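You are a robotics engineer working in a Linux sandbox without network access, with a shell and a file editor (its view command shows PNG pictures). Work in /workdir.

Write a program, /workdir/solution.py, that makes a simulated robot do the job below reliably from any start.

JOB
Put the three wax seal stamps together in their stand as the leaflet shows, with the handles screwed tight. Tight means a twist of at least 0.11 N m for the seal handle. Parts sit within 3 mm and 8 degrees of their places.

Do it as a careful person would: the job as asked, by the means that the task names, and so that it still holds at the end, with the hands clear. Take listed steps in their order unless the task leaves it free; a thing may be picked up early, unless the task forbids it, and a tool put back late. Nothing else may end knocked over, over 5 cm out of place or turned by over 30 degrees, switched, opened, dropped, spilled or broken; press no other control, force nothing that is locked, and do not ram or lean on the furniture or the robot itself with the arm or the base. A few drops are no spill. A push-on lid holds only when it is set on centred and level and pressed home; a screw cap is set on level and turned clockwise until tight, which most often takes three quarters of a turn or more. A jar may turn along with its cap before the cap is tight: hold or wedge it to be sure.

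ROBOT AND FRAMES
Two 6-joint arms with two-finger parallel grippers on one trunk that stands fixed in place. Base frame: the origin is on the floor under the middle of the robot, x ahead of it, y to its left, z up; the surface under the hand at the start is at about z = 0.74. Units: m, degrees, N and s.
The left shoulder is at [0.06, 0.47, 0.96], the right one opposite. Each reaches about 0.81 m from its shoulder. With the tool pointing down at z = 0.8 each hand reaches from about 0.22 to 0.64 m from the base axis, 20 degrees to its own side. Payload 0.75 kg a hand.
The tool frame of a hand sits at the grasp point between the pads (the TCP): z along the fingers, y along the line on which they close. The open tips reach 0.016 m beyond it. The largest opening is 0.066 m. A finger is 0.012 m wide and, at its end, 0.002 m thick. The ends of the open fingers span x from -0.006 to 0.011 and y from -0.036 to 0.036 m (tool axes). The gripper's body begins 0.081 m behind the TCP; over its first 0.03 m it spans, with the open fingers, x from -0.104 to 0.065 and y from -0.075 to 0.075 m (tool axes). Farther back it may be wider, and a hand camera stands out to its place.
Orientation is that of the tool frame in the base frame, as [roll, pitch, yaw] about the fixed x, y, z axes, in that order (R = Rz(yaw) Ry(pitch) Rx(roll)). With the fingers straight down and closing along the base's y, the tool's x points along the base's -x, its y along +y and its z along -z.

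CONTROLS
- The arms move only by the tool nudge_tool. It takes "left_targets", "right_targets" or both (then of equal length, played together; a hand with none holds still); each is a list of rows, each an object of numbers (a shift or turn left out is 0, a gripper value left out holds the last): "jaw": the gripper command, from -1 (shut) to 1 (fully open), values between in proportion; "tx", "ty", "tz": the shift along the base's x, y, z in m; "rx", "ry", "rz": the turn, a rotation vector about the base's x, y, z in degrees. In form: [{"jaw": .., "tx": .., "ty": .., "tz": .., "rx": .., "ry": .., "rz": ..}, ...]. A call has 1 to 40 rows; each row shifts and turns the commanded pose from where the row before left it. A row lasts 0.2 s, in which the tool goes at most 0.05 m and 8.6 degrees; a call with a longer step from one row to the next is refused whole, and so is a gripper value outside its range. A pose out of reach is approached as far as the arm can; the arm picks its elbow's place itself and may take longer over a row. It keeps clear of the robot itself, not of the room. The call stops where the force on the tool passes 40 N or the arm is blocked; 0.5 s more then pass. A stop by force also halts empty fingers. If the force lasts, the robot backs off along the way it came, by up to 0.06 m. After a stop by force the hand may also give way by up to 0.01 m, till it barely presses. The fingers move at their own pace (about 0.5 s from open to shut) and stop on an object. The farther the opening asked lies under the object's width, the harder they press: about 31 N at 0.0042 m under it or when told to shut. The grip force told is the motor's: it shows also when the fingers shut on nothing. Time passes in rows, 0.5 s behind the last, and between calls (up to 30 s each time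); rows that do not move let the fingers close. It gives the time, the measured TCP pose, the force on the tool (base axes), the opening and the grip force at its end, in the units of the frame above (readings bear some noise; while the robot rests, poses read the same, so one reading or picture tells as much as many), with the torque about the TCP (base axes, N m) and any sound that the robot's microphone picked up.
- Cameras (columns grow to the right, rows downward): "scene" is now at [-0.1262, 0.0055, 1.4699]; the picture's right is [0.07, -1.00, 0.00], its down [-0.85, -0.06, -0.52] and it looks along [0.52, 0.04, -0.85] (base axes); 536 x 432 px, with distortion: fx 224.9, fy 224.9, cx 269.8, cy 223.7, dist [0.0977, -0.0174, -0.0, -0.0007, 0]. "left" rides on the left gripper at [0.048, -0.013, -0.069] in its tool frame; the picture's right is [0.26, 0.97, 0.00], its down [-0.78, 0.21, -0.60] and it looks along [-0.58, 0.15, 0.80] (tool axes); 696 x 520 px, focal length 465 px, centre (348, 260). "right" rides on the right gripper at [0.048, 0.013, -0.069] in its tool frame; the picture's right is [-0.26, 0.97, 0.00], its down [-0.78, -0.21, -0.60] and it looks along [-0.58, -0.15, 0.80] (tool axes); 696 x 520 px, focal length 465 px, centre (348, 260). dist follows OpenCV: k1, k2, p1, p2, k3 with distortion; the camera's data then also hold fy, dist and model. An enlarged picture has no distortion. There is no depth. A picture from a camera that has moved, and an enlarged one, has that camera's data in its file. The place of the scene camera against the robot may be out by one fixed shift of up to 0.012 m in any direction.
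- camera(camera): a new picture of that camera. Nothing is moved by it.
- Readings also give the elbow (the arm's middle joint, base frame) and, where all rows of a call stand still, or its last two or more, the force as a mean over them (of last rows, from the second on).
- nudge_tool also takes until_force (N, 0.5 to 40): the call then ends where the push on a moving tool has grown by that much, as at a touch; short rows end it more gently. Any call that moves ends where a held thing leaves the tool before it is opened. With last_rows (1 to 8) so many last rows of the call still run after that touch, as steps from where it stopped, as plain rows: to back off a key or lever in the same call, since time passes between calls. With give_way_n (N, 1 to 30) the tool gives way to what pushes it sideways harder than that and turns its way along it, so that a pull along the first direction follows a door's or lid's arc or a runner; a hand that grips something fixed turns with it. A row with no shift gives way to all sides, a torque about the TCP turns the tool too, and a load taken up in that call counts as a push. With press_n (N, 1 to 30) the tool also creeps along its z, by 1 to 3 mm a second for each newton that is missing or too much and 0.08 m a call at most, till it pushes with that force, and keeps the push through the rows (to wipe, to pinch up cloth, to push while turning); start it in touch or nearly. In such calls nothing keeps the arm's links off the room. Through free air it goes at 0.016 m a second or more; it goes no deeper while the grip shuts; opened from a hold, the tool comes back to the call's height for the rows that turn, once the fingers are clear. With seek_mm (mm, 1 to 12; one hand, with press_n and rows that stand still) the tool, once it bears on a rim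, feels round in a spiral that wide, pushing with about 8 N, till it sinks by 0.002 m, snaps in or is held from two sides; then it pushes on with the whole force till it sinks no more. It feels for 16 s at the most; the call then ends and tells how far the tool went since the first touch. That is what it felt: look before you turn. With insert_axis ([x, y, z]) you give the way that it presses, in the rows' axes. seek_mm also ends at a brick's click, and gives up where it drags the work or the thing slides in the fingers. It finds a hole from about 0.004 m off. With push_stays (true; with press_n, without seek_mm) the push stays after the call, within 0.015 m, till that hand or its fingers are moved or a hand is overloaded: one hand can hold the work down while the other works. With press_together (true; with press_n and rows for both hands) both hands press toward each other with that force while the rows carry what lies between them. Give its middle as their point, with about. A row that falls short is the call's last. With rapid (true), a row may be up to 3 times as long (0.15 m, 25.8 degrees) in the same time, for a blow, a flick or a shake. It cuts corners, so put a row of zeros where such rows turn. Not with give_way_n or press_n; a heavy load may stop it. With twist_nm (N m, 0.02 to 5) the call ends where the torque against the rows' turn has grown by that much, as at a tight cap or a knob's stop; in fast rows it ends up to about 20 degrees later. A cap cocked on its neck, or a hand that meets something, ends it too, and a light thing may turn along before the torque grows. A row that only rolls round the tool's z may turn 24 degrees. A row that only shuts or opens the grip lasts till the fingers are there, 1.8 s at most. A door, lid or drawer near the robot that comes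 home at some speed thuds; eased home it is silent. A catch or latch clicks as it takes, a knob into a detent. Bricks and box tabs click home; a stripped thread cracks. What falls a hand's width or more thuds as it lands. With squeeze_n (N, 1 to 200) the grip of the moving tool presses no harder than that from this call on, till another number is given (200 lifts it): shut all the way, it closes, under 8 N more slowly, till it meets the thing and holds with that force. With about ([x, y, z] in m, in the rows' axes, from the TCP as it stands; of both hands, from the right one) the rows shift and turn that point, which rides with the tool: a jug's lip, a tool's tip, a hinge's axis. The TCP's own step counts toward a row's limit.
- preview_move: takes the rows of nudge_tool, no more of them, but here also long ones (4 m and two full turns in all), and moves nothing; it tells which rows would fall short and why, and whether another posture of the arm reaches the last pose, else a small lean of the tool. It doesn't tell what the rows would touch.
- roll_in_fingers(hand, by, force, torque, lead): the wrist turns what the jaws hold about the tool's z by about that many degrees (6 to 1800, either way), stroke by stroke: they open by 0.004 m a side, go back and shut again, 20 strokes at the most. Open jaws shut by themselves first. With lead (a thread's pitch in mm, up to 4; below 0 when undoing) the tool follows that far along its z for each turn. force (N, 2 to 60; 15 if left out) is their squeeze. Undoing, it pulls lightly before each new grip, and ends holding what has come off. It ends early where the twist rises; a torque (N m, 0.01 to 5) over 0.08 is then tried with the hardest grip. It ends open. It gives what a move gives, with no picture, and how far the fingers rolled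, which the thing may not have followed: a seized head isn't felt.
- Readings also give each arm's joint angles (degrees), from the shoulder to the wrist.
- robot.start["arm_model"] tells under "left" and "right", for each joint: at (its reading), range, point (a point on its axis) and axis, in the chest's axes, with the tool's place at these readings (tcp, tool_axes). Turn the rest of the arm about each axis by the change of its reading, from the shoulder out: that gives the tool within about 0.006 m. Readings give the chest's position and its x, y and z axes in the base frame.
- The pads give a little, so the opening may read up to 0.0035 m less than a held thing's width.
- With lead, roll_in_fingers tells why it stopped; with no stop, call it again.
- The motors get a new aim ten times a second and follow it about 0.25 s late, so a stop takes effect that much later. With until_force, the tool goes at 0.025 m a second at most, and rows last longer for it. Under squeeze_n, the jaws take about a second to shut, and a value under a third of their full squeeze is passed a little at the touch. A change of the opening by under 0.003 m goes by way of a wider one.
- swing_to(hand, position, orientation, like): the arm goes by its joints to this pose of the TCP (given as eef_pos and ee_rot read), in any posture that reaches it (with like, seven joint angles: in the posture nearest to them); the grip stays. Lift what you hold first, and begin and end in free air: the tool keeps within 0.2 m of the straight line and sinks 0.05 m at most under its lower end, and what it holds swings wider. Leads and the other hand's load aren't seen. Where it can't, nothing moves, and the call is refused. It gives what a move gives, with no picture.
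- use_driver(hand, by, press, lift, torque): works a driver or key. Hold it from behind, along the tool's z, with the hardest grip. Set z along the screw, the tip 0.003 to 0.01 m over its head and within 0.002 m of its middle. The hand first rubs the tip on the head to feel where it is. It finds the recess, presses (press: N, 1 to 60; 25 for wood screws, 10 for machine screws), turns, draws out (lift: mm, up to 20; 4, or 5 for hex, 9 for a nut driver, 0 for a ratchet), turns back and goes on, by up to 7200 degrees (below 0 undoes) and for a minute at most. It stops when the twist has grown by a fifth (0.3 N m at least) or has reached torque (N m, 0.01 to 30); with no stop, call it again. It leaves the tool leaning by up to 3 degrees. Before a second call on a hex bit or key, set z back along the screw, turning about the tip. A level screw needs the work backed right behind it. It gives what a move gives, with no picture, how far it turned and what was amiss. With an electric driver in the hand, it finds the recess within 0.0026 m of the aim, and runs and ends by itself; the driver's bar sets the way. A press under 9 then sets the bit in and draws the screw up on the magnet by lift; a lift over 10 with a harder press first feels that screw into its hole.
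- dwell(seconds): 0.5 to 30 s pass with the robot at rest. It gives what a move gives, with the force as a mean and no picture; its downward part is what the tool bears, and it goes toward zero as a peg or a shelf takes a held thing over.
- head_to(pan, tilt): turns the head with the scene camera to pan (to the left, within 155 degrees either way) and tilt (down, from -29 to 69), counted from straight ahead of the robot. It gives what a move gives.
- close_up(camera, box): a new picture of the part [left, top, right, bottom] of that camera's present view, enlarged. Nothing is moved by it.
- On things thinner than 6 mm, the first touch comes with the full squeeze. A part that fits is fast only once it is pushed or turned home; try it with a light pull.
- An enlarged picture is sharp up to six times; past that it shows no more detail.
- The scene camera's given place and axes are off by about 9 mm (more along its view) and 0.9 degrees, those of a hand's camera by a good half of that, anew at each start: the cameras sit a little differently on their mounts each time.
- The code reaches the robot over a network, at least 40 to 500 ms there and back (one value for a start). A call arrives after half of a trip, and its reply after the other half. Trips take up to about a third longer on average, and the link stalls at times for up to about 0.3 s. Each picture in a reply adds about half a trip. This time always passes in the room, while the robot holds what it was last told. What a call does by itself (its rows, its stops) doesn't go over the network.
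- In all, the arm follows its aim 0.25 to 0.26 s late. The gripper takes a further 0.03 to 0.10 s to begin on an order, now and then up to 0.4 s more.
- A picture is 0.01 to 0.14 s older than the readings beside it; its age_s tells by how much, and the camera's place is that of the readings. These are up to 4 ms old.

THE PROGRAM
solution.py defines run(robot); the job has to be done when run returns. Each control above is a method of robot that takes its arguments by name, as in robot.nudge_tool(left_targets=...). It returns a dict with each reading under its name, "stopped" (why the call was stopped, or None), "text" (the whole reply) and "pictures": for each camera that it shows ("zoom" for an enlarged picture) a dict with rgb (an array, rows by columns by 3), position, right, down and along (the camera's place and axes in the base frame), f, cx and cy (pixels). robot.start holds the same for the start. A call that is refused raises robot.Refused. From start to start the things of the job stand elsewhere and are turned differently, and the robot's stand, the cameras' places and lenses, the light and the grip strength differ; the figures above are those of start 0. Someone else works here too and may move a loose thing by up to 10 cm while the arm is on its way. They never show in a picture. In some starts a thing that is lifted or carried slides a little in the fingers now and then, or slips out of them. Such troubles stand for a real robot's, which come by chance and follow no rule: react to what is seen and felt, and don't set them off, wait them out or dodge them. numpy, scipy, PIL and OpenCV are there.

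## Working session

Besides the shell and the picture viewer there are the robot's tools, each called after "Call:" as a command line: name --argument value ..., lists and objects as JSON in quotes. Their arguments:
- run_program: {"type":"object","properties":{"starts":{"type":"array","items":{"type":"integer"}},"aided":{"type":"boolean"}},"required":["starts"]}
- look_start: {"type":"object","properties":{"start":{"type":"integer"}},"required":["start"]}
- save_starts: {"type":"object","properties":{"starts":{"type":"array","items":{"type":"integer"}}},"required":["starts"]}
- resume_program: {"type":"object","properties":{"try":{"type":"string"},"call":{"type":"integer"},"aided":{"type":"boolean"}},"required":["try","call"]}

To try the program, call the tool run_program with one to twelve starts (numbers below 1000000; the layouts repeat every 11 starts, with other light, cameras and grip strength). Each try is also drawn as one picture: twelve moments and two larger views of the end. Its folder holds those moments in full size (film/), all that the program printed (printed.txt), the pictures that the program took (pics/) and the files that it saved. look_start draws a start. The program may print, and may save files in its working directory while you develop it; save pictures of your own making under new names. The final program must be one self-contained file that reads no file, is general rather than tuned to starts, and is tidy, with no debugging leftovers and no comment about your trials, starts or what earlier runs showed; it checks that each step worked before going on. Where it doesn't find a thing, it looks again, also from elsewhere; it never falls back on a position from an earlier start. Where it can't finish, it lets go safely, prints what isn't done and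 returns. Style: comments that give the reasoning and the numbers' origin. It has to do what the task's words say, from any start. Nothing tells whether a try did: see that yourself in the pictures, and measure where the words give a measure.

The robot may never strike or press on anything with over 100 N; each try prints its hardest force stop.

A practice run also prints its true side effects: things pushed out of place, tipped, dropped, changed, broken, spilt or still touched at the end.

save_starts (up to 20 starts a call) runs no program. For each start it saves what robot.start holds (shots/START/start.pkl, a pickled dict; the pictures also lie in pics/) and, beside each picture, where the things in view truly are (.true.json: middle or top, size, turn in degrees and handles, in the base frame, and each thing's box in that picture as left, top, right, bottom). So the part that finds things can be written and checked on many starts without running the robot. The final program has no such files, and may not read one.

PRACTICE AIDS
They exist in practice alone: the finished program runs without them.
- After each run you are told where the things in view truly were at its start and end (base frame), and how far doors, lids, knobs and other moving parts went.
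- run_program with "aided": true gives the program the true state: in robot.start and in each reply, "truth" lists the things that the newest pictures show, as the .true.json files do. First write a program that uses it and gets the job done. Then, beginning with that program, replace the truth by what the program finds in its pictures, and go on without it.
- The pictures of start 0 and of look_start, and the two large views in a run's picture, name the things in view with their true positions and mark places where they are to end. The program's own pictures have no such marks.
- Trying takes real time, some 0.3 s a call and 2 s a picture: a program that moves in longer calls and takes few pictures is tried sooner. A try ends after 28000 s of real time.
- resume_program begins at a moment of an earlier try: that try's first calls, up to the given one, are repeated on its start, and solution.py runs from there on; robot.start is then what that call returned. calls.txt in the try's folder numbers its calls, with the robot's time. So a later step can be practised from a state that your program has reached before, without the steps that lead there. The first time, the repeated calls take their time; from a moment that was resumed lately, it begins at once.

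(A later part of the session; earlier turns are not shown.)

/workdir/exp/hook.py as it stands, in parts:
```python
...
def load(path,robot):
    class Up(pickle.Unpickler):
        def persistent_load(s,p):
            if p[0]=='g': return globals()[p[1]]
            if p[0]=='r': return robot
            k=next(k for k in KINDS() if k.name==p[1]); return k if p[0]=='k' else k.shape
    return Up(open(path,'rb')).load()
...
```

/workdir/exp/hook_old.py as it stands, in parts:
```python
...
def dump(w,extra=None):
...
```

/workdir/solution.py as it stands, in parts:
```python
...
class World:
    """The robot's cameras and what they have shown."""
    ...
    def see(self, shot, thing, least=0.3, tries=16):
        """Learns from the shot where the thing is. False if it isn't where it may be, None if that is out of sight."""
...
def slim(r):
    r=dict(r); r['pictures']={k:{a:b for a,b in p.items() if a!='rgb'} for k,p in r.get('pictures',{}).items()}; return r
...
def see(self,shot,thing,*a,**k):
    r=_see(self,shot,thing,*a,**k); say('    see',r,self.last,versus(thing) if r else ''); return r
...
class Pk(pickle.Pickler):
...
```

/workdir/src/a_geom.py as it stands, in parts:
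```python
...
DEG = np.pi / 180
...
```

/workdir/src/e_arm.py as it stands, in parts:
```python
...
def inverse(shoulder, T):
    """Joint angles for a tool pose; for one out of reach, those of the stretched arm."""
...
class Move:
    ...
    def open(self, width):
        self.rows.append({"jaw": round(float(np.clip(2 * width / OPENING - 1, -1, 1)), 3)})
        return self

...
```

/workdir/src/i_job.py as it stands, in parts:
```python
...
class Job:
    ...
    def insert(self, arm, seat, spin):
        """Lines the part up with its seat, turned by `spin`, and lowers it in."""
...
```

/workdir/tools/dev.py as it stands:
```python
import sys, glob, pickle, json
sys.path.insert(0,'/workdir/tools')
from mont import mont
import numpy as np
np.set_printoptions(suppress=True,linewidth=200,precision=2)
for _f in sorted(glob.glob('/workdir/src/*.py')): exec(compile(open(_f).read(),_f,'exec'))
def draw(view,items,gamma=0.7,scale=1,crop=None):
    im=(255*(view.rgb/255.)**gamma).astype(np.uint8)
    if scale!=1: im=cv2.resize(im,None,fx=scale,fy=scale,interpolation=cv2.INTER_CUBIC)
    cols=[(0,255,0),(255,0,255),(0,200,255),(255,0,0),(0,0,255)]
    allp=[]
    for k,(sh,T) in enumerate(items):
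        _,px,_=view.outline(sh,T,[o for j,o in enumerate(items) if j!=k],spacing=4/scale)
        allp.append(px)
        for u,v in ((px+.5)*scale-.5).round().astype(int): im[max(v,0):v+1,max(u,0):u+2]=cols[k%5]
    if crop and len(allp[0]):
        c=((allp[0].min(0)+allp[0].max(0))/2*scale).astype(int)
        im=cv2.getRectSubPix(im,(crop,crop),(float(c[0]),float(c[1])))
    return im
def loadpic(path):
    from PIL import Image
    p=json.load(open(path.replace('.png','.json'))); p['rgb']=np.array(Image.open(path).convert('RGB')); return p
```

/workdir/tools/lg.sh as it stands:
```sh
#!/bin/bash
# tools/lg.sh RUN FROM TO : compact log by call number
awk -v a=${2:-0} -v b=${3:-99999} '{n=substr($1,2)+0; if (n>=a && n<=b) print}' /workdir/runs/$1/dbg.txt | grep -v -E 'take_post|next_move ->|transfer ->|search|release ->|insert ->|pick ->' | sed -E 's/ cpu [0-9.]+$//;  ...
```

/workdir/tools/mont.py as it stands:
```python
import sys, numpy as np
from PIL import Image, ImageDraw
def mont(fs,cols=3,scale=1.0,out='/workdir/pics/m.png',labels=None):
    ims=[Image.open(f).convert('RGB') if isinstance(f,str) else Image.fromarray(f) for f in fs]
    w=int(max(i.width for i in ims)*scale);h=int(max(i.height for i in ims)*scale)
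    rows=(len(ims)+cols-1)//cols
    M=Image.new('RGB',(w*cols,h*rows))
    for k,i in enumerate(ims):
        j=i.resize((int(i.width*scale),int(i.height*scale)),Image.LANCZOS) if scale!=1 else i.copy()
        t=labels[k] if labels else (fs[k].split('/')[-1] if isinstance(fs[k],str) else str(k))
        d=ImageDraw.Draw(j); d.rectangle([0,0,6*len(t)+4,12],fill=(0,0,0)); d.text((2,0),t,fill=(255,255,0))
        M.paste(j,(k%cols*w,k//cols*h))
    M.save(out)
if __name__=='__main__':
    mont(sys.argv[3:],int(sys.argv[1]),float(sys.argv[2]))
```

View /workdir/pics/m.png

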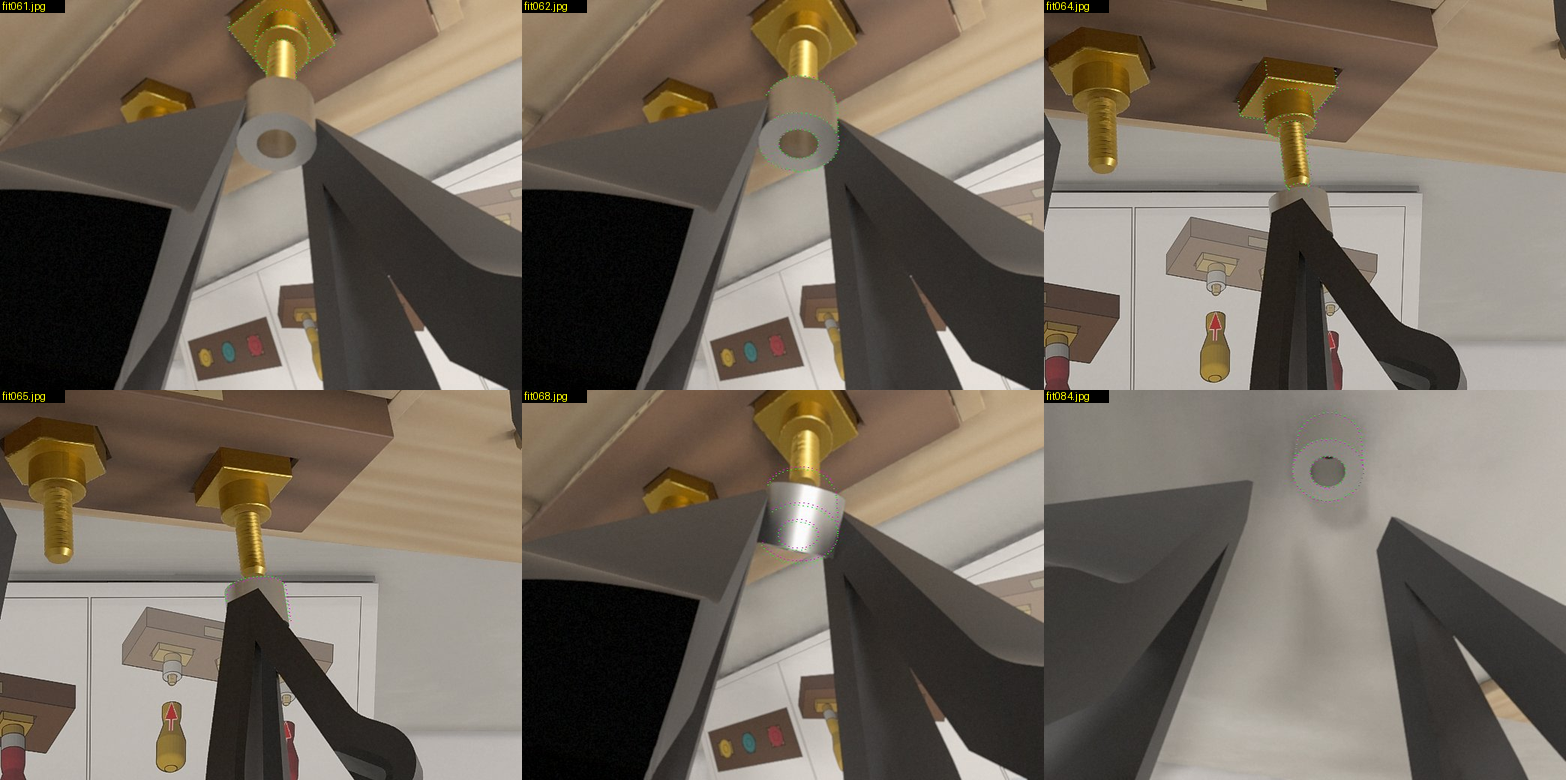

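```bash
cd /workdir && cat > tools/aim.py <<'EOF'
import sys; sys.path.insert(0,'/workdir/tools')
from dev import *
np.set_printoptions(suppress=True,precision=2,linewidth=200)
L=pickle.load(open('/workdir/runs/%s/log.pkl'%sys.argv[1],'rb'))
st=pickle.load(open('/workdir/runs/%s/start.pkl'%sys.argv[1],'rb'))
for i in range(int(sys.argv[2]),int(sys.argv[3])+1):
    n,k,r,t,a=L[i-1]
    if n!='nudge_tool': continue
    s='left' if 'left_targets' in k else 'right'; rows=k[s+'_targets']; j=int(s=='right')
    if len(sys.argv)>4 and s[0]!=sys.argv[4]: continue
    sh=np.round(st['chest position'],3)+st['arm_model'][s]['point'][1]
    aim,err,q=a[j]; qa=inverse(sh,aim)
    print(i,s[0],len(rows),'q',(q/DEG).round(1),'aim-q',((qa-q)/DEG).round(2),'F',np.array(r[s+'_wrist_force']).round(0).astype(int),[l for l in r['text'].split('\n') if 'short' in l or 'reach' in l][:1] or '')
EOF
python3 tools/aim.py 020_start1 88 153 l
```

```text
89 l 2 q [-41.9  53.1  55.3  -7.7  42.7  16.1] aim-q [-0.1  -3.03 -0.18 -0.06 -0.22 -0.03] F [ 18 -15  -4] 
90 l 8 q [-41.9  54.1  55.6  -7.6  41.2  16. ] aim-q [-0.1  -0.08  0.2  -0.2   0.2   0.34] F [ 5 -3  8] 
91 l 2 q [-42.   54.3  55.7  -7.   41.3  15.6] aim-q [ 0.   -0.65 -0.08 -0.59 -0.01  0.51] F [-3  3  2] 
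92 l 7 q [-41.8  45.8  63.9  -7.2  41.7  16.1] aim-q [ 0.16 -2.74 -0.35 -0.05  0.07 -0.03] F [ 15 -15  -4] 
95 l 1 q [-41.7  45.5  64.2  -7.2  41.9  16.1] aim-q [ 0.08 -2.41 -0.65  0.03 -0.09 -0.07] F [ 2 -4 -5] 
96 l 16 q [-12.9  51.5  57.8  -4.8  53.3  13.7] aim-q [ 0.17 -0.57  0.24 -0.26 -0.59  0.04] F [ 4 -1  4] 
98 l 10 q [-12.9  58.3  53.5  -4.7  50.5  11.9] aim-q [-0.24 -0.42 -0.9   0.24  0.19 -0.23] F [-20   6   4] 
100 l 3 q [-13.   58.4  53.2  -4.4  50.7  11.7] aim-q [-0.17 -0.45 -0.81 -0.01  0.42 -0.25] F [-6  2  3] 
101 l 3 q [-13.   58.5  53.1  -4.5  50.7  11.7] aim-q [-0.16 -0.51 -0.74 -0.12  0.4  -0.19] F [-7  2  3] 
102 l 1 q [-13.   58.5  53.1  -4.5  50.7  11.6] aim-q [-0.14 -0.5  -0.78 -0.13  0.43 -0.18] F [-6  2  3] 
103 l 7 q [-13.1  55.7  53.   -4.1  53.4  11.3] aim-q [-0.11 -2.92 -0.6  -0.16 -0.09 -0.02] F [ 7 -2 -7] 
104 l 16 q [-37.8  50.6  52.6  -6.4  59.5  18.6] aim-q [-0.19 -0.58 -0.46 -0.04 -0.35 -0.02] F [-12   9   0] 
107 l 6 q [-37.9  50.5  54.4  -6.2  57.2  18.5] aim-q [-0.12 -2.98 -0.01 -0.13 -0.28  0.22] F [ 21 -15  -3] 
110 l 2 q [-37.9  50.1  55.3  -6.2  56.7  18.6] aim-q [-0.09 -2.61 -0.93  0.01  0.77  0.05] F [ 19 -15  -3] 
111 l 2 q [-37.9  50.1  55.   -6.2  56.3  18.6] aim-q [-0.1  -2.55 -0.41  0.06 -0.1   0.04] F [12 -8 -4] 
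112 l 2 q [-37.9  50.1  54.9  -6.   56.5  18.4] aim-q [-0.06 -2.55 -0.39 -0.15  0.54  0.2 ] F [ 16 -12  -3] 
113 l 2 q [-37.9  50.   55.   -6.   56.4  18.4] aim-q [-0.06 -2.49 -0.46 -0.01  0.59  0.08] F [ 13 -10  -4] 
114 l 14 q [-38.   51.   56.4  -6.4  52.2  18.9] aim-q [-0.02  1.2   0.16  0.23  0.54 -0.09] F [ 7 -6 15] 
115 l 5 q [-38.   49.6  56.9  -6.3  53.1  18.8] aim-q [-0.04 -2.9  -0.63  0.17  0.43 -0.2 ] F [11 -8 -6] 
116 l 5 q [-38.   50.7  54.   -5.9  57.7  18. ] aim-q [ 0.13 -0.49 -0.86 -0.01  0.25 -0.  ] F [-18  14   0] 
118 l 7 q [-38.   47.7  53.7  -5.7  61.2  17.4] aim-q [ 0.12 -3.   -0.45  0.06 -0.37  0.15] F [-2  1 -6] 
122 l 15 q [-64.6  37.6  92.1  -6.5  32.3  16.7] aim-q [-0.11 -0.28  0.05  0.08 -0.27 -0.25] F [ 2 -3  4] 
124 l 7 q [-64.6  34.2  91.7  -5.7  36.2  15.8] aim-q [-0.11 -2.53 -0.7  -0.23  0.07  0.21] F [ 0  2 -8] 
125 l 7 q [-64.6  37.7  92.2  -6.1  32.2  15.8] aim-q [ 0.07 -0.29 -0.04 -0.34 -0.24  0.56] F [ 1 -2  5] 
127 l 16 q [-75.8  50.6  73.   36.4  27.6 -57.6] aim-q [-0.11 -0.1  -1.17 -0.35  0.03  0.24] F [-2 11  5] 
129 l 4 q [-75.8  50.7  72.9  36.3  27.7 -57.5] aim-q [-0.01  0.49 -0.9   0.81 -0.83 -1.24] F [-2 10  6] ["left hand out of reach, approached as far as the arm can: row 2 (row 2: the arm would meet the robot's body; short by 0.004 m and 0.0 degrees)"]
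130 l 9 q [-75.8  50.8  72.8  36.3  27.5 -57.5] aim-q [-0.03  1.86 -0.87  1.73 -1.16 -2.15] F [-2 10  4] ["left hand out of reach, approached as far as the arm can: row 7 (row 7: the arm would meet the robot's body; short by 0.003 m and 0.0 degrees)"]
131 l 2 q [-75.8  50.8  72.7  34.6  28.3 -55.5] aim-q [-0.04 -0.35 -0.79  1.8  -0.93 -2.13] F [ 0  2 -5] 
132 l 7 q [-77.5  41.   79.7  33.7  31.  -55.4] aim-q [-0.01 -0.88  0.85  1.73 -1.75 -2.13] F [  4 -15  -6] 
134 l 1 q [-77.5  40.9  79.7  33.   31.  -54.4] aim-q [-0.04 -0.85  0.83  2.51 -1.74 -3.14] F [  3 -15  -6] 
135 l 7 q [-79.2  32.1  83.9  30.8  35.2 -52.5] aim-q [-0.12 -1.13  1.65  1.78 -2.06 -2.6 ] F [  4 -16  -4] 
136 l 24 q [-11.6 -21.1 122.7  -2.2  75.1  -9. ] aim-q [ 0.44  0.01  3.17  0.01 -3.61  0.4 ] F [ 9 -3  1] 
144 l 1 q [-11.4 -21.2 122.9  -2.5  75.1  -8.9] aim-q [ 0.24  0.12  2.96  0.26 -3.68  0.25] F [ 5 -2 -1] 
145 l 25 q [-69.   50.6  55.4  -6.9  56.7  20.1] aim-q [-0.05  0.87  1.85  0.11 -3.15  0.04] F [ 1 -4  5] 
147 l 11 q [-69.3  57.1  51.7  -6.8  53.8  19.2] aim-q [-0.17  1.19  0.07  0.28 -2.36 -0.33] F [-7 20  3] 
149 l 8 q [-69.3  57.1  52.4  -6.9  53.2  19.1] aim-q [-0.13  1.03  0.34  0.42 -1.9  -0.31] F [ 3 -8  3] 
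150 l 7 q [-69.3  57.2  52.4  -7.   53.4  19.1] aim-q [-0.14  0.96  0.5   0.5  -2.05 -0.37] F [1 1 2] 
151 l 1 q [-69.3  57.2  52.3  -6.8  53.3  19. ] aim-q [-0.11  0.9   0.51  0.38 -1.98 -0.27] F [0 2 2] 
152 l 1 q [-69.4  57.3  52.2  -6.7  53.4  19. ] aim-q [-0.09  0.84  0.62  0.24 -2.09 -0.26] F [-1  2  2] 
153 l 7 q [-69.   49.6  54.5  -6.8  58.4  19.1] aim-q [ 0.16 -2.05  2.4   0.22 -2.72  0.19] F [  7 -21  -3] 
```

```bash
cd /workdir && grep -E 'RAISED|transfer plan|screw seat|lower|trim' runs/020_start2/dbg.txt | grep -v 'transfer RAISED' | sed -E 's/ +/ /g; s/cpu.*//; s/F\[.*//' | cut -c1-120 | head -48
```

```text
[39 62s] transfer plan square die [0.543, -0.189, 0.748] direct True
[68 91s] transfer plan square die [0.554, -0.181, 0.748] direct True
[87 136s] trim -> 0.0008 r [534.9 75.8 810. ] az39 l50 bend37 w6.3 
[88 138s] lower -> -0.0008 r [536. 75.3 802.6] az39 l50 bend37 w6.3 
[91 142s] transfer plan oblong die [0.346, 0.102, 0.738] direct True
[110 179s] trim -> 0.0003 r [539.8 -39.6 811.7] az67 l25 bend38 w6.3 
[111 181s] lower -> -0.0011 r [539.8 -40. 803.3] az68 l25 bend39 w6.3 
[114 185s] transfer plan hexagonal die [0.58, 0.274, 0.745] direct True
[136 230s] trim -> 0.0010 l [541. 20. 822.1] az-38 l23 bend31 w6.3 
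[137 233s] lower -> -0.0004 l [541.7 19.5 802.8] az-38 l23 bend31 w6.3 
[140 236s] transfer plan collar [0.384, 0.237, 0.737] direct True
[160 278s] trim -> 0.0016 l [541.6 81.4 836.4] az-37 l14 bend36 w17.1 
[161 282s] lower -> 0.0085 l [546.3 77.3 813.5] az-37 l15 bend36 w15.7 
[170 294s] trim -> 0.0008 l [537.7 81.9 823.5] az-38 l43 bend75 w15.7 
[171 297s] lower -> -0.0003 l [539.6 80.8 799.8] az-39 l43 bend74 w15.7 
[174 301s] transfer plan collar [0.48, -0.114, 0.747] direct True
[178 314s] reach_for RAISED the collar isn't where it was
[178 314s] pick RAISED the collar isn't where it was
[197 322s] transfer plan collar [0.468, -0.169, 0.747] direct True
[211 360s] trim -> 0.0001 r [539.1 -40.7 829.4] az37 l25 bend44 w16.8 
[212 365s] lower -> -0.0004 r [538.9 -40.2 804.2] az37 l25 bend45 w16.8 
[215 369s] transfer plan collar [0.439, -0.244, 0.747] direct True
[232 407s] lower -> -0.0000 r [269.8 -0.6 761.3] az98 l23 bend84 w16.1 
[252 417s] transfer plan hexagonal die [0.534, 0.019, 0.768] direct True
[257 440s] reach_for RAISED the hexagonal die isn't where it was
[257 440s] pick RAISED the hexagonal die isn't where it was
[276 449s] transfer plan hexagonal die [0.534, 0.019, 0.769] direct True
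[281 470s] reach_for RAISED the hexagonal die isn't where it was
[281 470s] pick RAISED the hexagonal die isn't where it was
[300 479s] transfer plan hexagonal die [0.534, 0.019, 0.768] direct True
[305 499s] reach_for RAISED the hexagonal die isn't where it was
[305 499s] pick RAISED the hexagonal die isn't where it was
[324 508s] transfer plan hexagonal die [0.534, 0.019, 0.768] direct True
[329 530s] reach_for RAISED the hexagonal die isn't where it was
[329 530s] pick RAISED the hexagonal die isn't where it was
[348 538s] transfer plan hexagonal die [0.534, 0.019, 0.768] direct True
[353 561s] reach_for RAISED the hexagonal die isn't where it was
[353 561s] pick RAISED the hexagonal die isn't where it was
[372 570s] transfer plan hexagonal die [0.534, 0.019, 0.768] direct True
[377 592s] reach_for RAISED the hexagonal die isn't where it was
[377 592s] pick RAISED the hexagonal die isn't where it was
[396 601s] transfer plan hexagonal die [0.534, 0.019, 0.768] direct True
[399 618s] reach_for RAISED the hexagonal die isn't where it was
[399 618s] pick RAISED the hexagonal die isn't where it was
[418 627s] transfer plan hexagonal die [0.534, 0.019, 0.768] direct True
[423 649s] reach_for RAISED the hexagonal die isn't where it was
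[423 649s] pick RAISED the hexagonal die isn't where it was
[442 658s] transfer plan hexagonal die [0.534, 0.019, 0.768] direct True
```

```bash
cd /workdir && grep -E 'RAISED|transfer plan|screw seat|lower|trim' runs/020_start9/dbg.txt | grep -v 'transfer RAISED' | sed -E 's/ +/ /g; s/cpu.*//; s/F\[.*//' | cut -c1-120 | head -40; grep -c . runs/020_start9/dbg.txt; python3 - <<'EOF'
import pickle
for s in (6,1,2,9):
    L=pickle.load(open(f'/workdir/runs/020_start{s}/log.pkl','rb'))
    x=[(i+1,l[:150]) for i,(n,k,r,t,a) in enumerate(L) for l in r['text'].split('\n') if 'reach' in l or 'short' in l]
    print(s,len(x),x[:4])
EOF
```

```text
[30 50s] transfer plan square die [0.421, 0.188, 0.746] direct True
[48 79s] trim -> 0.0004 l [540. 86.8 815.5] az-21 l17 bend44 w6.4 
[49 82s] lower -> -0.0007 l [540.8 87. 803. ] az-21 l17 bend45 w6.4 
[52 85s] transfer plan oblong die [0.496, 0.232, 0.747] direct True
[71 122s] trim -> 0.0008 l [541.7 -25.7 812.7] az-74 l45 bend39 w6.7 
[72 124s] lower -> -0.0001 l [541.7 -27.2 802.8] az-74 l46 bend39 w6.7 
[75 127s] transfer plan hexagonal die [0.576, -0.195, 0.746] direct True
[94 164s] trim -> 0.0005 r [542.7 26.7 814.5] az46 l34 bend33 w6.4 
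[95 166s] lower -> -0.0003 r [542.6 26.9 804.2] az46 l35 bend34 w6.4 
[98 169s] transfer plan collar [0.518, 0.292, 0.745] direct True
[116 207s] trim -> 0.0003 l [543. 89.1 829.1] az-53 l15 bend40 w16.8 
[117 210s] lower -> -0.0014 l [543.3 87.4 802.3] az-53 l16 bend42 w16.8 
[120 214s] transfer plan collar [0.646, -0.12, 0.737] direct True
[136 245s] trim -> 0.0004 r [540.7 -34.6 825.6] az39 l35 bend56 w16.8 
[137 248s] lower -> -0.0001 r [540.6 -34.4 803.4] az39 l35 bend57 w16.8 
[140 251s] transfer plan collar [0.619, 0.286, 0.743] direct False
[144 265s] next_move RAISED the collar is out of reach
[154 278s] next_move RAISED the collar is out of reach
[161 278s] transfer plan red handle [0.341, 0.009, 0.737] direct True
[178 311s] trim -> 0.0003 l [540. 90.1 865.2] az-7 l25 bend49 w26.3 
[179 313s] lower -> -0.0000 l [540.3 89.3 858.9] az-7 l25 bend50 w26.3 
[180 313s] insert RAISED the collar has left its seat
[192 343s] lower -> 0.0072 l [275.5 -80.7 793.7] az-119 l53 bend68 w16.2 
[195 346s] set_down RAISED the red handle didn't stay where it was put
[195 346s] recover RAISED the red handle didn't stay where it was put
[208 364s] next_move RAISED the collar is out of reach
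[218 375s] transfer plan collar [0.289, -0.082, 0.737] direct True
[221 386s] reach_for RAISED the collar isn't where it was
[221 386s] pick RAISED the collar isn't where it was
[234 403s] next_move RAISED the collar is out of reach
[244 413s] transfer plan yellow handle [0.375, -0.185, 0.737] direct True
[261 447s] trim -> 0.0007 r [543.4 -34.1 869.3] az83 l34 bend38 w26.9 
[262 449s] lower -> 0.0010 r [544.2 -31.4 862.5] az83 l35 bend38 w26.9 
[271 457s] trim -> 0.0006 r [544.2 -35.2 864.5] az82 l34 bend39 w26.6 
[272 459s] lower -> 0.0006 r [544.5 -34.8 862.1] az82 l35 bend39 w26.6 
[278 471s] screw seat yellow handle
394
6 0 []
1 3 [(129, "left hand out of reach, approached as far as the arm can: row 2 (row 2: the arm would meet the robot's body; short by 0.004 m and 0.0 degrees)"), (130, "left hand out of reach, approached as far as the arm can: row 7 (row 7: the arm would meet the robot's body; short by 0.003 m and 0.0 degrees)"), (368, "left hand out of reach, approached as far as the arm can: row 7 (row 7: the arm would meet the robot's body; short by 0.007 m and 0.0 degrees)")]
2 3 [(516, "right hand out of reach, approached as far as the arm can: row 34 (row 34: the arm would meet the robot's body; short by 0.012 m and 0.0 degrees)"), (518, "right hand out of reach, approached as far as the arm can: row 3 (row 3: the arm would meet the robot's body; short by 0.005 m and 0.0 degrees)"), (543, "left hand out of reach, approached as far as the arm can: row 35 (row 35: the arm would meet the robot's body; short by 0.018 m and 0.0 degrees)")]
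9 0 []
```

```bash
cd /workdir && tools/lg.sh 020_start2 39 70 | grep -v 'n 0 sur' | cut -c1-140 | head -14; echo; tools/lg.sh 020_start2 215 257 | grep -v 'n 0 sur' | cut -c1-140 | grep -v ' s .*handle'; echo; tools/lg.sh 020_start9 140 195 | grep -v 'n 0 sur' | cut -c1-140 | grep -v ' s '
```

```text
[39 62s] transfer plan square die [0.543, -0.189, 0.748] direct True
[42 70s] #21 r square die s0.57 n 226 sur 4.2 d [1 5.1 0.9 0 0.5 -0.1] err [-2.1 2.5 -1.3] yaw 58/-33.0
[42 70s] #22 r collar s0.69 n 72 sur 3.7 d [-0.3 1.5 1.3 0.1 0.3 -1.8] err [-1 0.1 -0.6] yaw 4/-114.0
[44 74s] #24 r square die s0.56 n 374 sur 0.8 d [0.2 0.3 0.5 0.1 0 -0.3] err [-0.3 1.4 -1.7] yaw 58/-33.0
[45 76s] reach_for -> True r [549.2 -191.7 789.1] az96 l50 bend61 w23.8 F[17 4 -7.] M[0.02 0.22 0.36]
[48 82s] STOP stopped in row 9 (right hand): the held thing left the tool; the commanded pose is now the measured one
[48 82s] transfer RAISED stopped in row 9 (right hand): the held thing left the tool; the commanded pose is now the measured one
[48 82s] recover
[52 91s] survey
[68 91s] #25 s stand s0.74 n 725 sur 2.1 d [0.1 -0.1 0 0 0 0.] 
[68 91s] #26 s hex die s0.58 n 113 sur 0.0 d [0.5 0.2 -0.6 0 0 -0.] err [-0.7 1 -2.9] yaw 52/142.0
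[68 91s] #27 s oblong die s0.66 n 176 sur 0.0 d [0 0 -0.1 0 0 -0.] err [0 0.3 -1.5] yaw 154/65.0
[68 91s] #28 s collar s0.70 n 68 sur 0.0 d [0 -0.1 0 0 0 -0.3] err [-0.9 0.2 -0.7] yaw 4/-114.0
[68 91s] #29 s collar s0.65 n 70 sur 0.0 d [-0.1 0 0 0 0 1.] err [-0.8 0.8 -0.8] yaw 9/91.0

[215 369s] #112 r stand s0.68 n 358 sur 2.5 d [-0.4 -0.1 0.5 0 0.1 -0.] 
[215 369s] #113 r oblong die s0.60 n 145 sur 0.6 d [0 0.1 -0.1 0 0 -0.] err [0.1 -1.3 -2.7] yaw 180/90.0
[215 369s] #114 r collar s0.70 n 104 sur 1.0 d [-0.6 0.3 -0.2 0 0.1 0.2] err [0 -0.5 -2.5] tilt 1/0 yaw -30/-148.0
[215 369s] transfer plan collar [0.439, -0.244, 0.747] direct True
[219 380s] #115 r collar s0.73 n 127 sur 0.4 d [-1.6 -0.5 1 0 0.1 -0.5] err [-1.9 -1 -0.6] yaw 3/130.0
[221 383s] #116 r collar s0.71 n 174 sur 0.8 d [0.1 0.4 -0.5 -0.1 0 -1.8] err [-1.7 -0.5 -1.] yaw 2/130.0
[223 387s] reach_for -> True r [438.7 -247.1 768.] az99 l35 bend94 w33.9 F[12 3 -7.] M[0.11 0.28 0.24]
[227 396s] #117 r collar s0.76 n 144 sur 0.6 d [-0.6 -0.8 -0.2 0 0.3 0.1] err [1 -0.6 -2.8] tilt 1/0 yaw -52/66.0
[227 396s] #118 r stand s0.75 n 222 sur 1.7 d [0 0.5 0.4 0 -0.1 0.1] 
[227 396s] see False #119 r hex die s0.13 n 127 sur 0.3 d [0 -0.2 0 0 0 -0.1] 
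[227 396s] transfer RAISED the hex die has left its seat
[227 396s] recover
[230 403s] #120 r collar s0.69 n 148 sur 0.1 d [0 -0.2 0.1 -0.1 0.1 0.] err [-0.2 -2 -1.7] tilt 12/12 yaw 0/119.0
[230 403s] set_down right .
[232 407s] lower -> -0.0000 r [269.8 -0.6 761.3] az98 l23 bend84 w16.1 F[-6 -12 9.] M[0.23 -0.09 -0.09]
[235 411s] #121 r collar s0.58 n 129 sur 0.8 d [-1.5 1.8 0.4 0.1 0 -0.1] err [-1.5 -1.5 -1.8] yaw -0/119.0
[235 411s] set_down -> None r [270.7 -18.5 800.9] az98 l23 bend88 w33.9 F[6 11 -7.] M[0.19 -0.19 -0.11]
[235 411s] survey
[252 417s] #122 s stand s0.69 n 599 sur 2.0 d [-0.1 0 0 0 0 0.] 
[252 417s] #123 s collar s0.61 n 79 sur 1.3 d [1.4 0.6 0.1 0 0 0.2] err [-0.1 -1 -1.7] yaw 0/119.0
[252 417s] #127 s hex die s0.50 n 151 sur 0.0 d [0 0 0 0 0 -0.1] err [-6 -0.9 3.6] yaw -0/150.0
[252 417s] survey -> None 
[252 417s] recover -> None 
[252 417s] transfer plan hex die [0.534, 0.019, 0.768] direct True
[255 436s] #128 l hex die s0.33 n 233 sur 3.8 d [2.1 3.4 -0.6 0 0.1 0.1] err [-3.9 2 3.5] yaw -0/150.0
[255 436s] #129 l stand s0.57 n 354 sur 1.7 d [0.4 -0.8 0.4 -0.1 -0.1 0.] 
[257 440s] see None #131 l hex die s0.24 n 286 sur 2.0 d [0.5 0.7 -0.3 0.1 -0.1 -0.2] 
[257 440s] reach_for RAISED the hex die isn't where it was
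[257 440s] pick RAISED the hex die isn't where it was
[257 440s] transfer RAISED the hex die isn't where it was
[257 440s] recover

[140 251s] #84 r stand s0.73 n 366 sur 0.8 d [0 -0.3 0 0 0.1 -0.1] 
[140 251s] #85 r oblong die s0.59 n 156 sur 0.6 d [0 0 -0.1 0 0 0.] err [4.5 8.2 -3.4] tilt 1/0 yaw 0/-90.0
[140 251s] #86 r collar s0.61 n 100 sur 0.5 d [-0.2 -0.4 -0.5 0.1 -0.1 -0.1] err [5.8 8.7 -3.4] tilt 1/0 yaw 8/121.0
[140 251s] transfer plan collar [0.619, 0.286, 0.743] direct False
[144 265s] #87 l collar s0.62 n 112 sur 0.9 d [1.8 -0.3 0.4 0.4 0.5 -0.3] err [0.7 9.4 -4.6] tilt 91/90 yaw -128/-92.0
[144 265s] reach_for -> False l [622.6 286.4 802.1] az179 l-5 bend35 w33.9 F[-22 8 3.] M[0.05 0.34 -0.01]
[144 265s] next_move RAISED the collar is out of reach
[144 265s] recover
[147 278s] survey
[154 278s] survey -> None 
[154 278s] recover -> None 
[154 278s] next_move RAISED the collar is out of reach
[154 278s] recover
[154 278s] survey
[161 278s] survey -> None 
[161 278s] recover -> None 
[161 278s] transfer plan red handle [0.341, 0.009, 0.737] direct True
[164 288s] #98 l red handle s0.66 n 153 sur 0.6 d [-1.2 0.2 0.4 0 0 -0.1] err [4.4 5.7 -2.9] yaw -3/31.0
[166 290s] #99 l red handle s0.65 n 225 sur 1.0 d [-0.3 0.2 0.5 0 0 -0.3] err [4.1 6 -2.7] yaw -4/31.0
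[168 293s] reach_for -> True l [339.4 12 797.7] az-41 l25 bend82 w44.0 F[2 -4 4.] M[0.34 0.19 0.12]
[172 301s] #100 l red handle s0.66 n 212 sur 1.7 d [-0.3 -0.7 1.6 -0.8 0 -0.3] err [2.1 8.4 -1.6] tilt 1/1 yaw 30/65.0
[172 301s] #101 l stand s0.72 n 100 sur 0.6 d [-0.4 -0.1 -0.3 0 0 -0.1] 
[172 301s] #102 l square die s0.42 n 30 sur 0.2 d [-0.1 -0.1 0.1 0 0 -0.] err [2.5 8.5 -3.1] yaw 90/89.0
[172 301s] #103 l collar s0.75 n 52 sur 0.7 d [0 -0.3 0.1 0 0 0.] err [2.8 8.7 -2.6] tilt 1/0 yaw -52/-106.0
[172 301s] insert left seat red handle .
[176 309s] #104 l stand s0.72 n 104 sur 0.3 d [0.1 -0.2 0.1 0 0 -0.] 
[176 309s] #105 l square die s0.67 n 22 sur 0.3 d [0 -0.2 0 0 0 -0.1] err [2.5 8.3 -3.] yaw 90/89.0
[176 309s] #106 l collar s0.71 n 65 sur 0.0 d [0 0 0 0 0 0.] err [2.8 8.5 -2.6] tilt 1/0 yaw -52/-106.0
[176 309s] #107 l red handle s0.65 n 211 sur 0.0 d [0 0 0.1 0 -0.1 -0.3] err [2.2 9 -2.4] yaw 30/66.0
[177 309s] #108 r stand s0.74 n 389 sur 1.5 d [0 0.9 1 0.2 0 -0.] 
[177 309s] #109 r square die s0.45 n 192 sur 1.5 d [-0.1 -0.1 -0.1 0 0 0.3] err [2.4 8.2 -3.1] yaw 90/89.0
[177 309s] #110 r collar s0.55 n 133 sur 3.8 d [0.2 -0.1 -0.2 0 0 -0.2] err [3 8.4 -2.8] tilt 1/0 yaw -52/-106.0
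[177 309s] #111 r red handle s0.67 n 228 sur 12.3 d [0.8 0.1 -1.4 0.1 0.2 0.7] err [3.1 9 -3.9] tilt 1/0 yaw 30/66.0
[178 311s] trim -> 0.0003 l [540 90.1 865.2] az-7 l25 bend49 w26.3 F[-10 10 0.] M[0.21 0.12 0.04]
[179 313s] lower -> -0.0000 l [540.3 89.3 858.9] az-7 l25 bend50 w26.3 F[8 -7 12.] M[0.3 0.31 0.12]
[180 313s] #112 r stand s0.74 n 397 sur 0.4 d [0.1 0.1 0.1 0 0 0.] 
[180 313s] see None #113 r square die s0.19 n 156 sur 0.1 d [0 0 0 0 0 -0.] 
[180 313s] see False #114 r collar s0.14 n 128 sur 0.1 d [0 0 0 0 0 0.] 
[180 313s] insert RAISED the collar has left its seat
[180 313s] transfer RAISED the collar has left its seat
[180 313s] recover
[186 328s] see None #115 l red handle s0.31 n 225 sur 6.1 d [-1.7 3.2 0.6 2.7 1.2 -0.4] 
[186 328s] #116 l red handle s0.65 n 242 sur 1.1 d [-5.3 7.9 2.2 8.9 5.9 -0.2] err [4.4 5.1 -1.6] tilt 7/7 yaw -15/22.0
[188 331s] see None #117 l red handle s0.21 n 259 sur 3.6 d [-0.2 0.2 1.9 0 -0.1 -0.1] 
[188 331s] #118 l red handle s0.66 n 277 sur 2.3 d [-3.9 6 2.7 7 4.4 -1.1] err [4.9 4.5 -1.5] tilt 6/5 yaw -1/38.0
[190 338s] see None #119 l red handle s0.21 n 267 sur 3.0 d [-1.3 -2 1 -1.3 0.9 0.2] 
[190 338s] #120 l red handle s0.64 n 306 sur 4.3 d [0.1 8 2.5 9.4 0 0.9] err [5.3 4.4 -1.4] tilt 7/7 yaw -81/-43.0
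[190 338s] set_down left .
[192 343s] lower -> 0.0072 l [275.5 -80.7 793.7] az-119 l53 bend68 w16.2 F[-8 12 13.] M[-0.05 0.25 0.08]
[195 346s] see False #121 l red handle s0.08 n 184 sur 0.5 d [-2.2 0 -0.1 0 0 0.6] 
[195 346s] set_down RAISED the red handle didn't stay where it was put
[195 346s] recover RAISED the red handle didn't stay where it was put
[195 346s] recover
```

```bash
cd /workdir && ls runs/020_start6 | grep -v -E '^fit|^state'; ls runs/020_start6/pics | head -8; python3 - <<'EOF'
import pickle
for s in (6,1,2,9):
    L=pickle.load(open(f'/workdir/runs/020_start{s}/log.pkl','rb'))
    print(s,'real',round(L[-1][3]-L[0][3]),'sim',L[-1][2]['time'])
from PIL import Image
import sys; sys.path.insert(0,'tools')
from mont import mont
import numpy as np
fs=[('020_start6/fit029',),('020_start6/fit030',),('020_start2/fit119',),('020_start9/fit114',),('020_start9/fit087',),('020_start2/fit131',)]
mont([f'runs/{f[0]}.jpg' for f in fs],3,.75)
EOF
```

```text
calls.txt
dbg.txt
film
film.png
log.pkl
pics
printed.txt
solution.py
start.pkl
000_left.json
000_left.png
000_right.json
000_right.png
000_scene.json
000_scene.png
005_scene.json
005_scene.png
6 real 1807 sim 1136.7
1 real 1924 sim 1482.8
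2 real 3352 sim 2384.4
9 real 950 sim 651.3
```

View /workdir/pics/m.png

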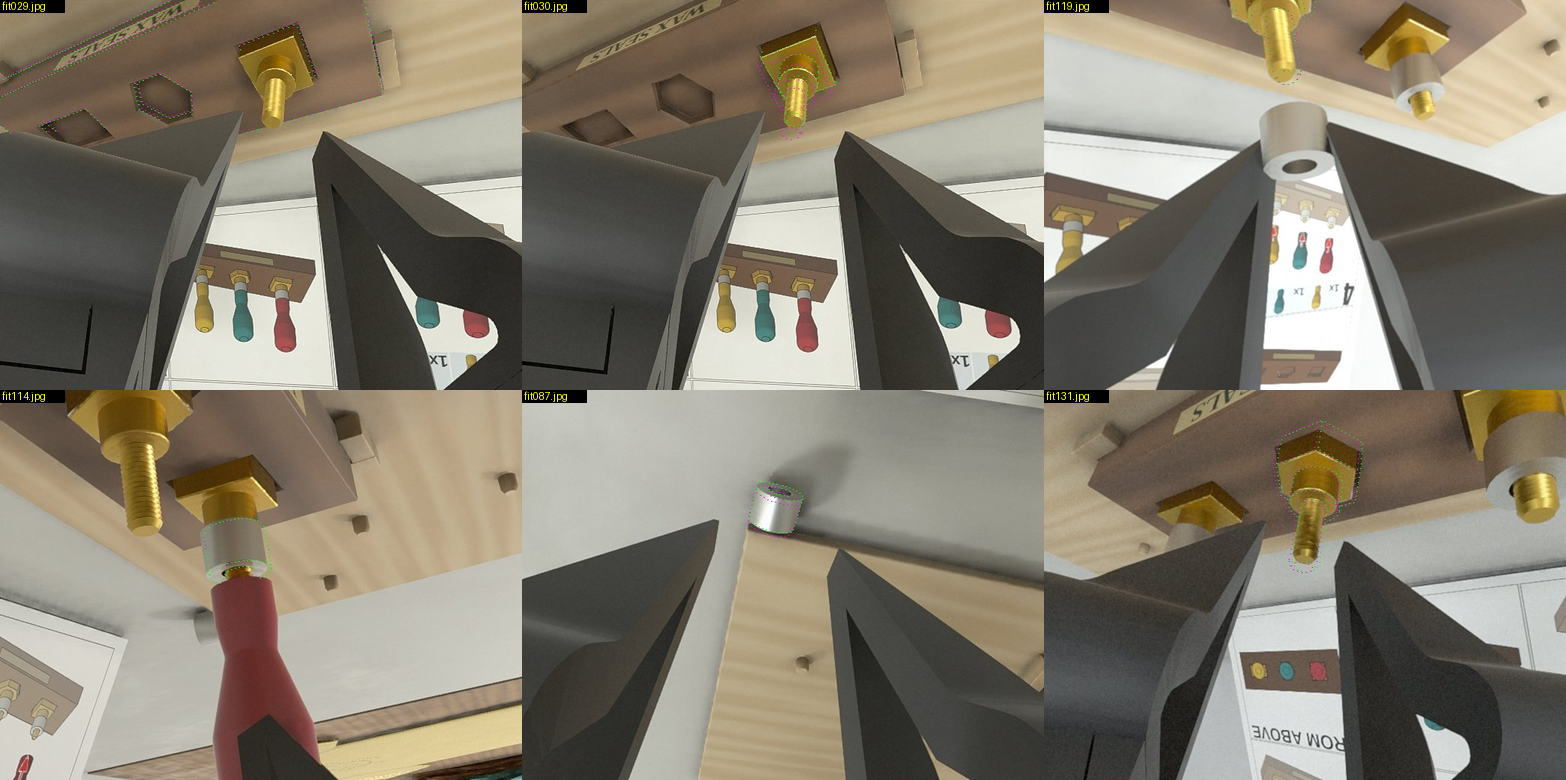

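```bash
cd /workdir && ls runs/020_start6/pics | grep png | tr '\n' ' ' | cut -c1-500; head -20 runs/020_start6/calls.txt | cut -c1-120; cat tools/dev.py
```

```text
000_left.png 000_right.png 000_scene.png 005_scene.png 006_zoom.png 007_zoom.png 008_zoom.png 009_zoom.png 010_zoom.png 011_zoom.png 012_zoom.png 013_zoom.png 016_left.png 018_left.png 022_left.png 024_left.png 028_right.png 030_right.png 034_right.png 036_right.png 042_left.png 044_left.png 051_left.png 055_left.png 056_zoom.png 066_left.png 072_right.png 074_right.png 082_right.png 087_right.png 088_zoom.png 096_right.png 101_left.png 104_left.png 111_left.png 116_left.png 117_zoom.png 126_lef
1 1.3 s head_to
2 3.3 s swing_to
3 5.1 s swing_to
4 5.4 s camera
5 5.7 s close_up
6 5.9 s close_up
7 6.3 s close_up
8 6.6 s close_up
9 6.9 s close_up
10 7.2 s close_up
11 7.5 s close_up
12 7.8 s close_up
13 18.9 s nudge_tool
14 19.0 s camera
15 20.2 s nudge_tool
16 20.4 s camera
17 22.1 s nudge_tool
18 26.6 s nudge_tool
19 26.9 s camera
20 30.9 s nudge_tool
import sys, glob, pickle, json
sys.path.insert(0,'/workdir/tools')
from mont import mont
import numpy as np
np.set_printoptions(suppress=True,linewidth=200,precision=2)
for _f in sorted(glob.glob('/workdir/src/*.py')): exec(compile(open(_f).read(),_f,'exec'))
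def draw(view,items,gamma=0.7,scale=1,crop=None):
    im=(255*(view.rgb/255.)**gamma).astype(np.uint8)
    if scale!=1: im=cv2.resize(im,None,fx=scale,fy=scale,interpolation=cv2.INTER_CUBIC)
    cols=[(0,255,0),(255,0,255),(0,200,255),(255,0,0),(0,0,255)]
    allp=[]
    for k,(sh,T) in enumerate(items):
        _,px,_=view.outline(sh,T,[o for j,o in enumerate(items) if j!=k],spacing=4/scale)
        allp.append(px)
        for u,v in ((px+.5)*scale-.5).round().astype(int): im[max(v,0):v+1,max(u,0):u+2]=cols[k%5]
    if crop and len(allp[0]):
        c=((allp[0].min(0)+allp[0].max(0))/2*scale).astype(int)
        im=cv2.getRectSubPix(im,(crop,crop),(float(c[0]),float(c[1])))
    return im
def loadpic(path):
    from PIL import Image
    p=json.load(open(path.replace('.png','.json'))); p['rgb']=np.array(Image.open(path).convert('RGB')); return p
```

```bash
cd /workdir && cat > tools/replay.py <<'EOF'
# replays a run with its own solution.py and dumps one case per see(): cases/RUN/NNN.pkl
import sys,os,glob,pickle,importlib.util,numpy as np
from PIL import Image
run=sys.argv[1]; upto=int(sys.argv[2]) if len(sys.argv)>2 else 10**9
d='/workdir/runs/'+run; out='/workdir/cases/'+run; os.makedirs(out,exist_ok=True); os.chdir(out)
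L=pickle.load(open(d+'/log.pkl','rb')); files=sorted((f for f in glob.glob(d+'/pics/*.png') if not os.path.basename(f).startswith('000')),key=lambda f:int(os.path.basename(f).split('_')[0]))
s=importlib.util.spec_from_file_location('x',d+'/solution.py'); m=importlib.util.module_from_spec(s); s.loader.exec_module(m)
class R:
    start=pickle.load(open(d+'/start.pkl','rb')); i=0; k=0; last=[]
    class Refused(Exception): pass
    def __getattr__(s,n):
        def f(**k):
            if s.i>=min(len(L),upto): os._exit(0)
            name,args,r=L[s.i][:3]; s.i+=1
            assert name==n,(s.i,name,n)
            r=dict(r); r['pictures']={c:dict(p) for c,p in r['pictures'].items()}
            for c,p in r['pictures'].items():
                p['rgb']=np.array(Image.open(files[s.k]).convert('RGB')); s.last.append(files[s.k]); s.k+=1
            return r
        return f
robot=R(); see=m.World.see; m.checkpoint=lambda j:None; m.cv2.imwrite=lambda *a:None
shoot=m.World.shoot
def sh(self,arm,*a,**k):
    s=shoot(self,arm,*a,**k); s.file=robot.last[-1]; return s
m.World.shoot=sh
def see_(self,shot,thing,*a,**k):
    if shot.arm:
        j=m.JOB[0]; r=self.link.reading; self.link.reading=m.slim(r)
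        m.Pk(open('%04d.pkl'%(m.NP[0]+1),'wb')).dump(dict(job=j,thing=thing,arm=shot.arm,file=shot.file,call=m.NC[0],truth=m.TRUTH.get('now'))); self.link.reading=r
    return see(self,shot,thing,*a,**k)
m.World.see=see_
m.run(robot)
EOF
(python3 tools/replay.py 020_start6; python3 tools/replay.py 020_start9) > /tmp/r1.txt 2>&1 & (python3 tools/replay.py 020_start1 260; python3 tools/replay.py 020_start2 260) > /tmp/r2.txt 2>&1; wait; tail -3 /tmp/r1.txt /tmp/r2.txt; du -sh cases/*; for s in 6 9; do diff <(cut -d' ' -f1-14 runs/020_start$s/dbg.txt | grep see) <(cut -d' ' -f1-14 cases/020_start$s/dbg.txt | grep see) | wc -l; done
```

```text
14M	cases/020_start1
16M	cases/020_start2
36M	cases/020_start6
24M	cases/020_start9
0
0tail: option used in invalid context -- 3
```

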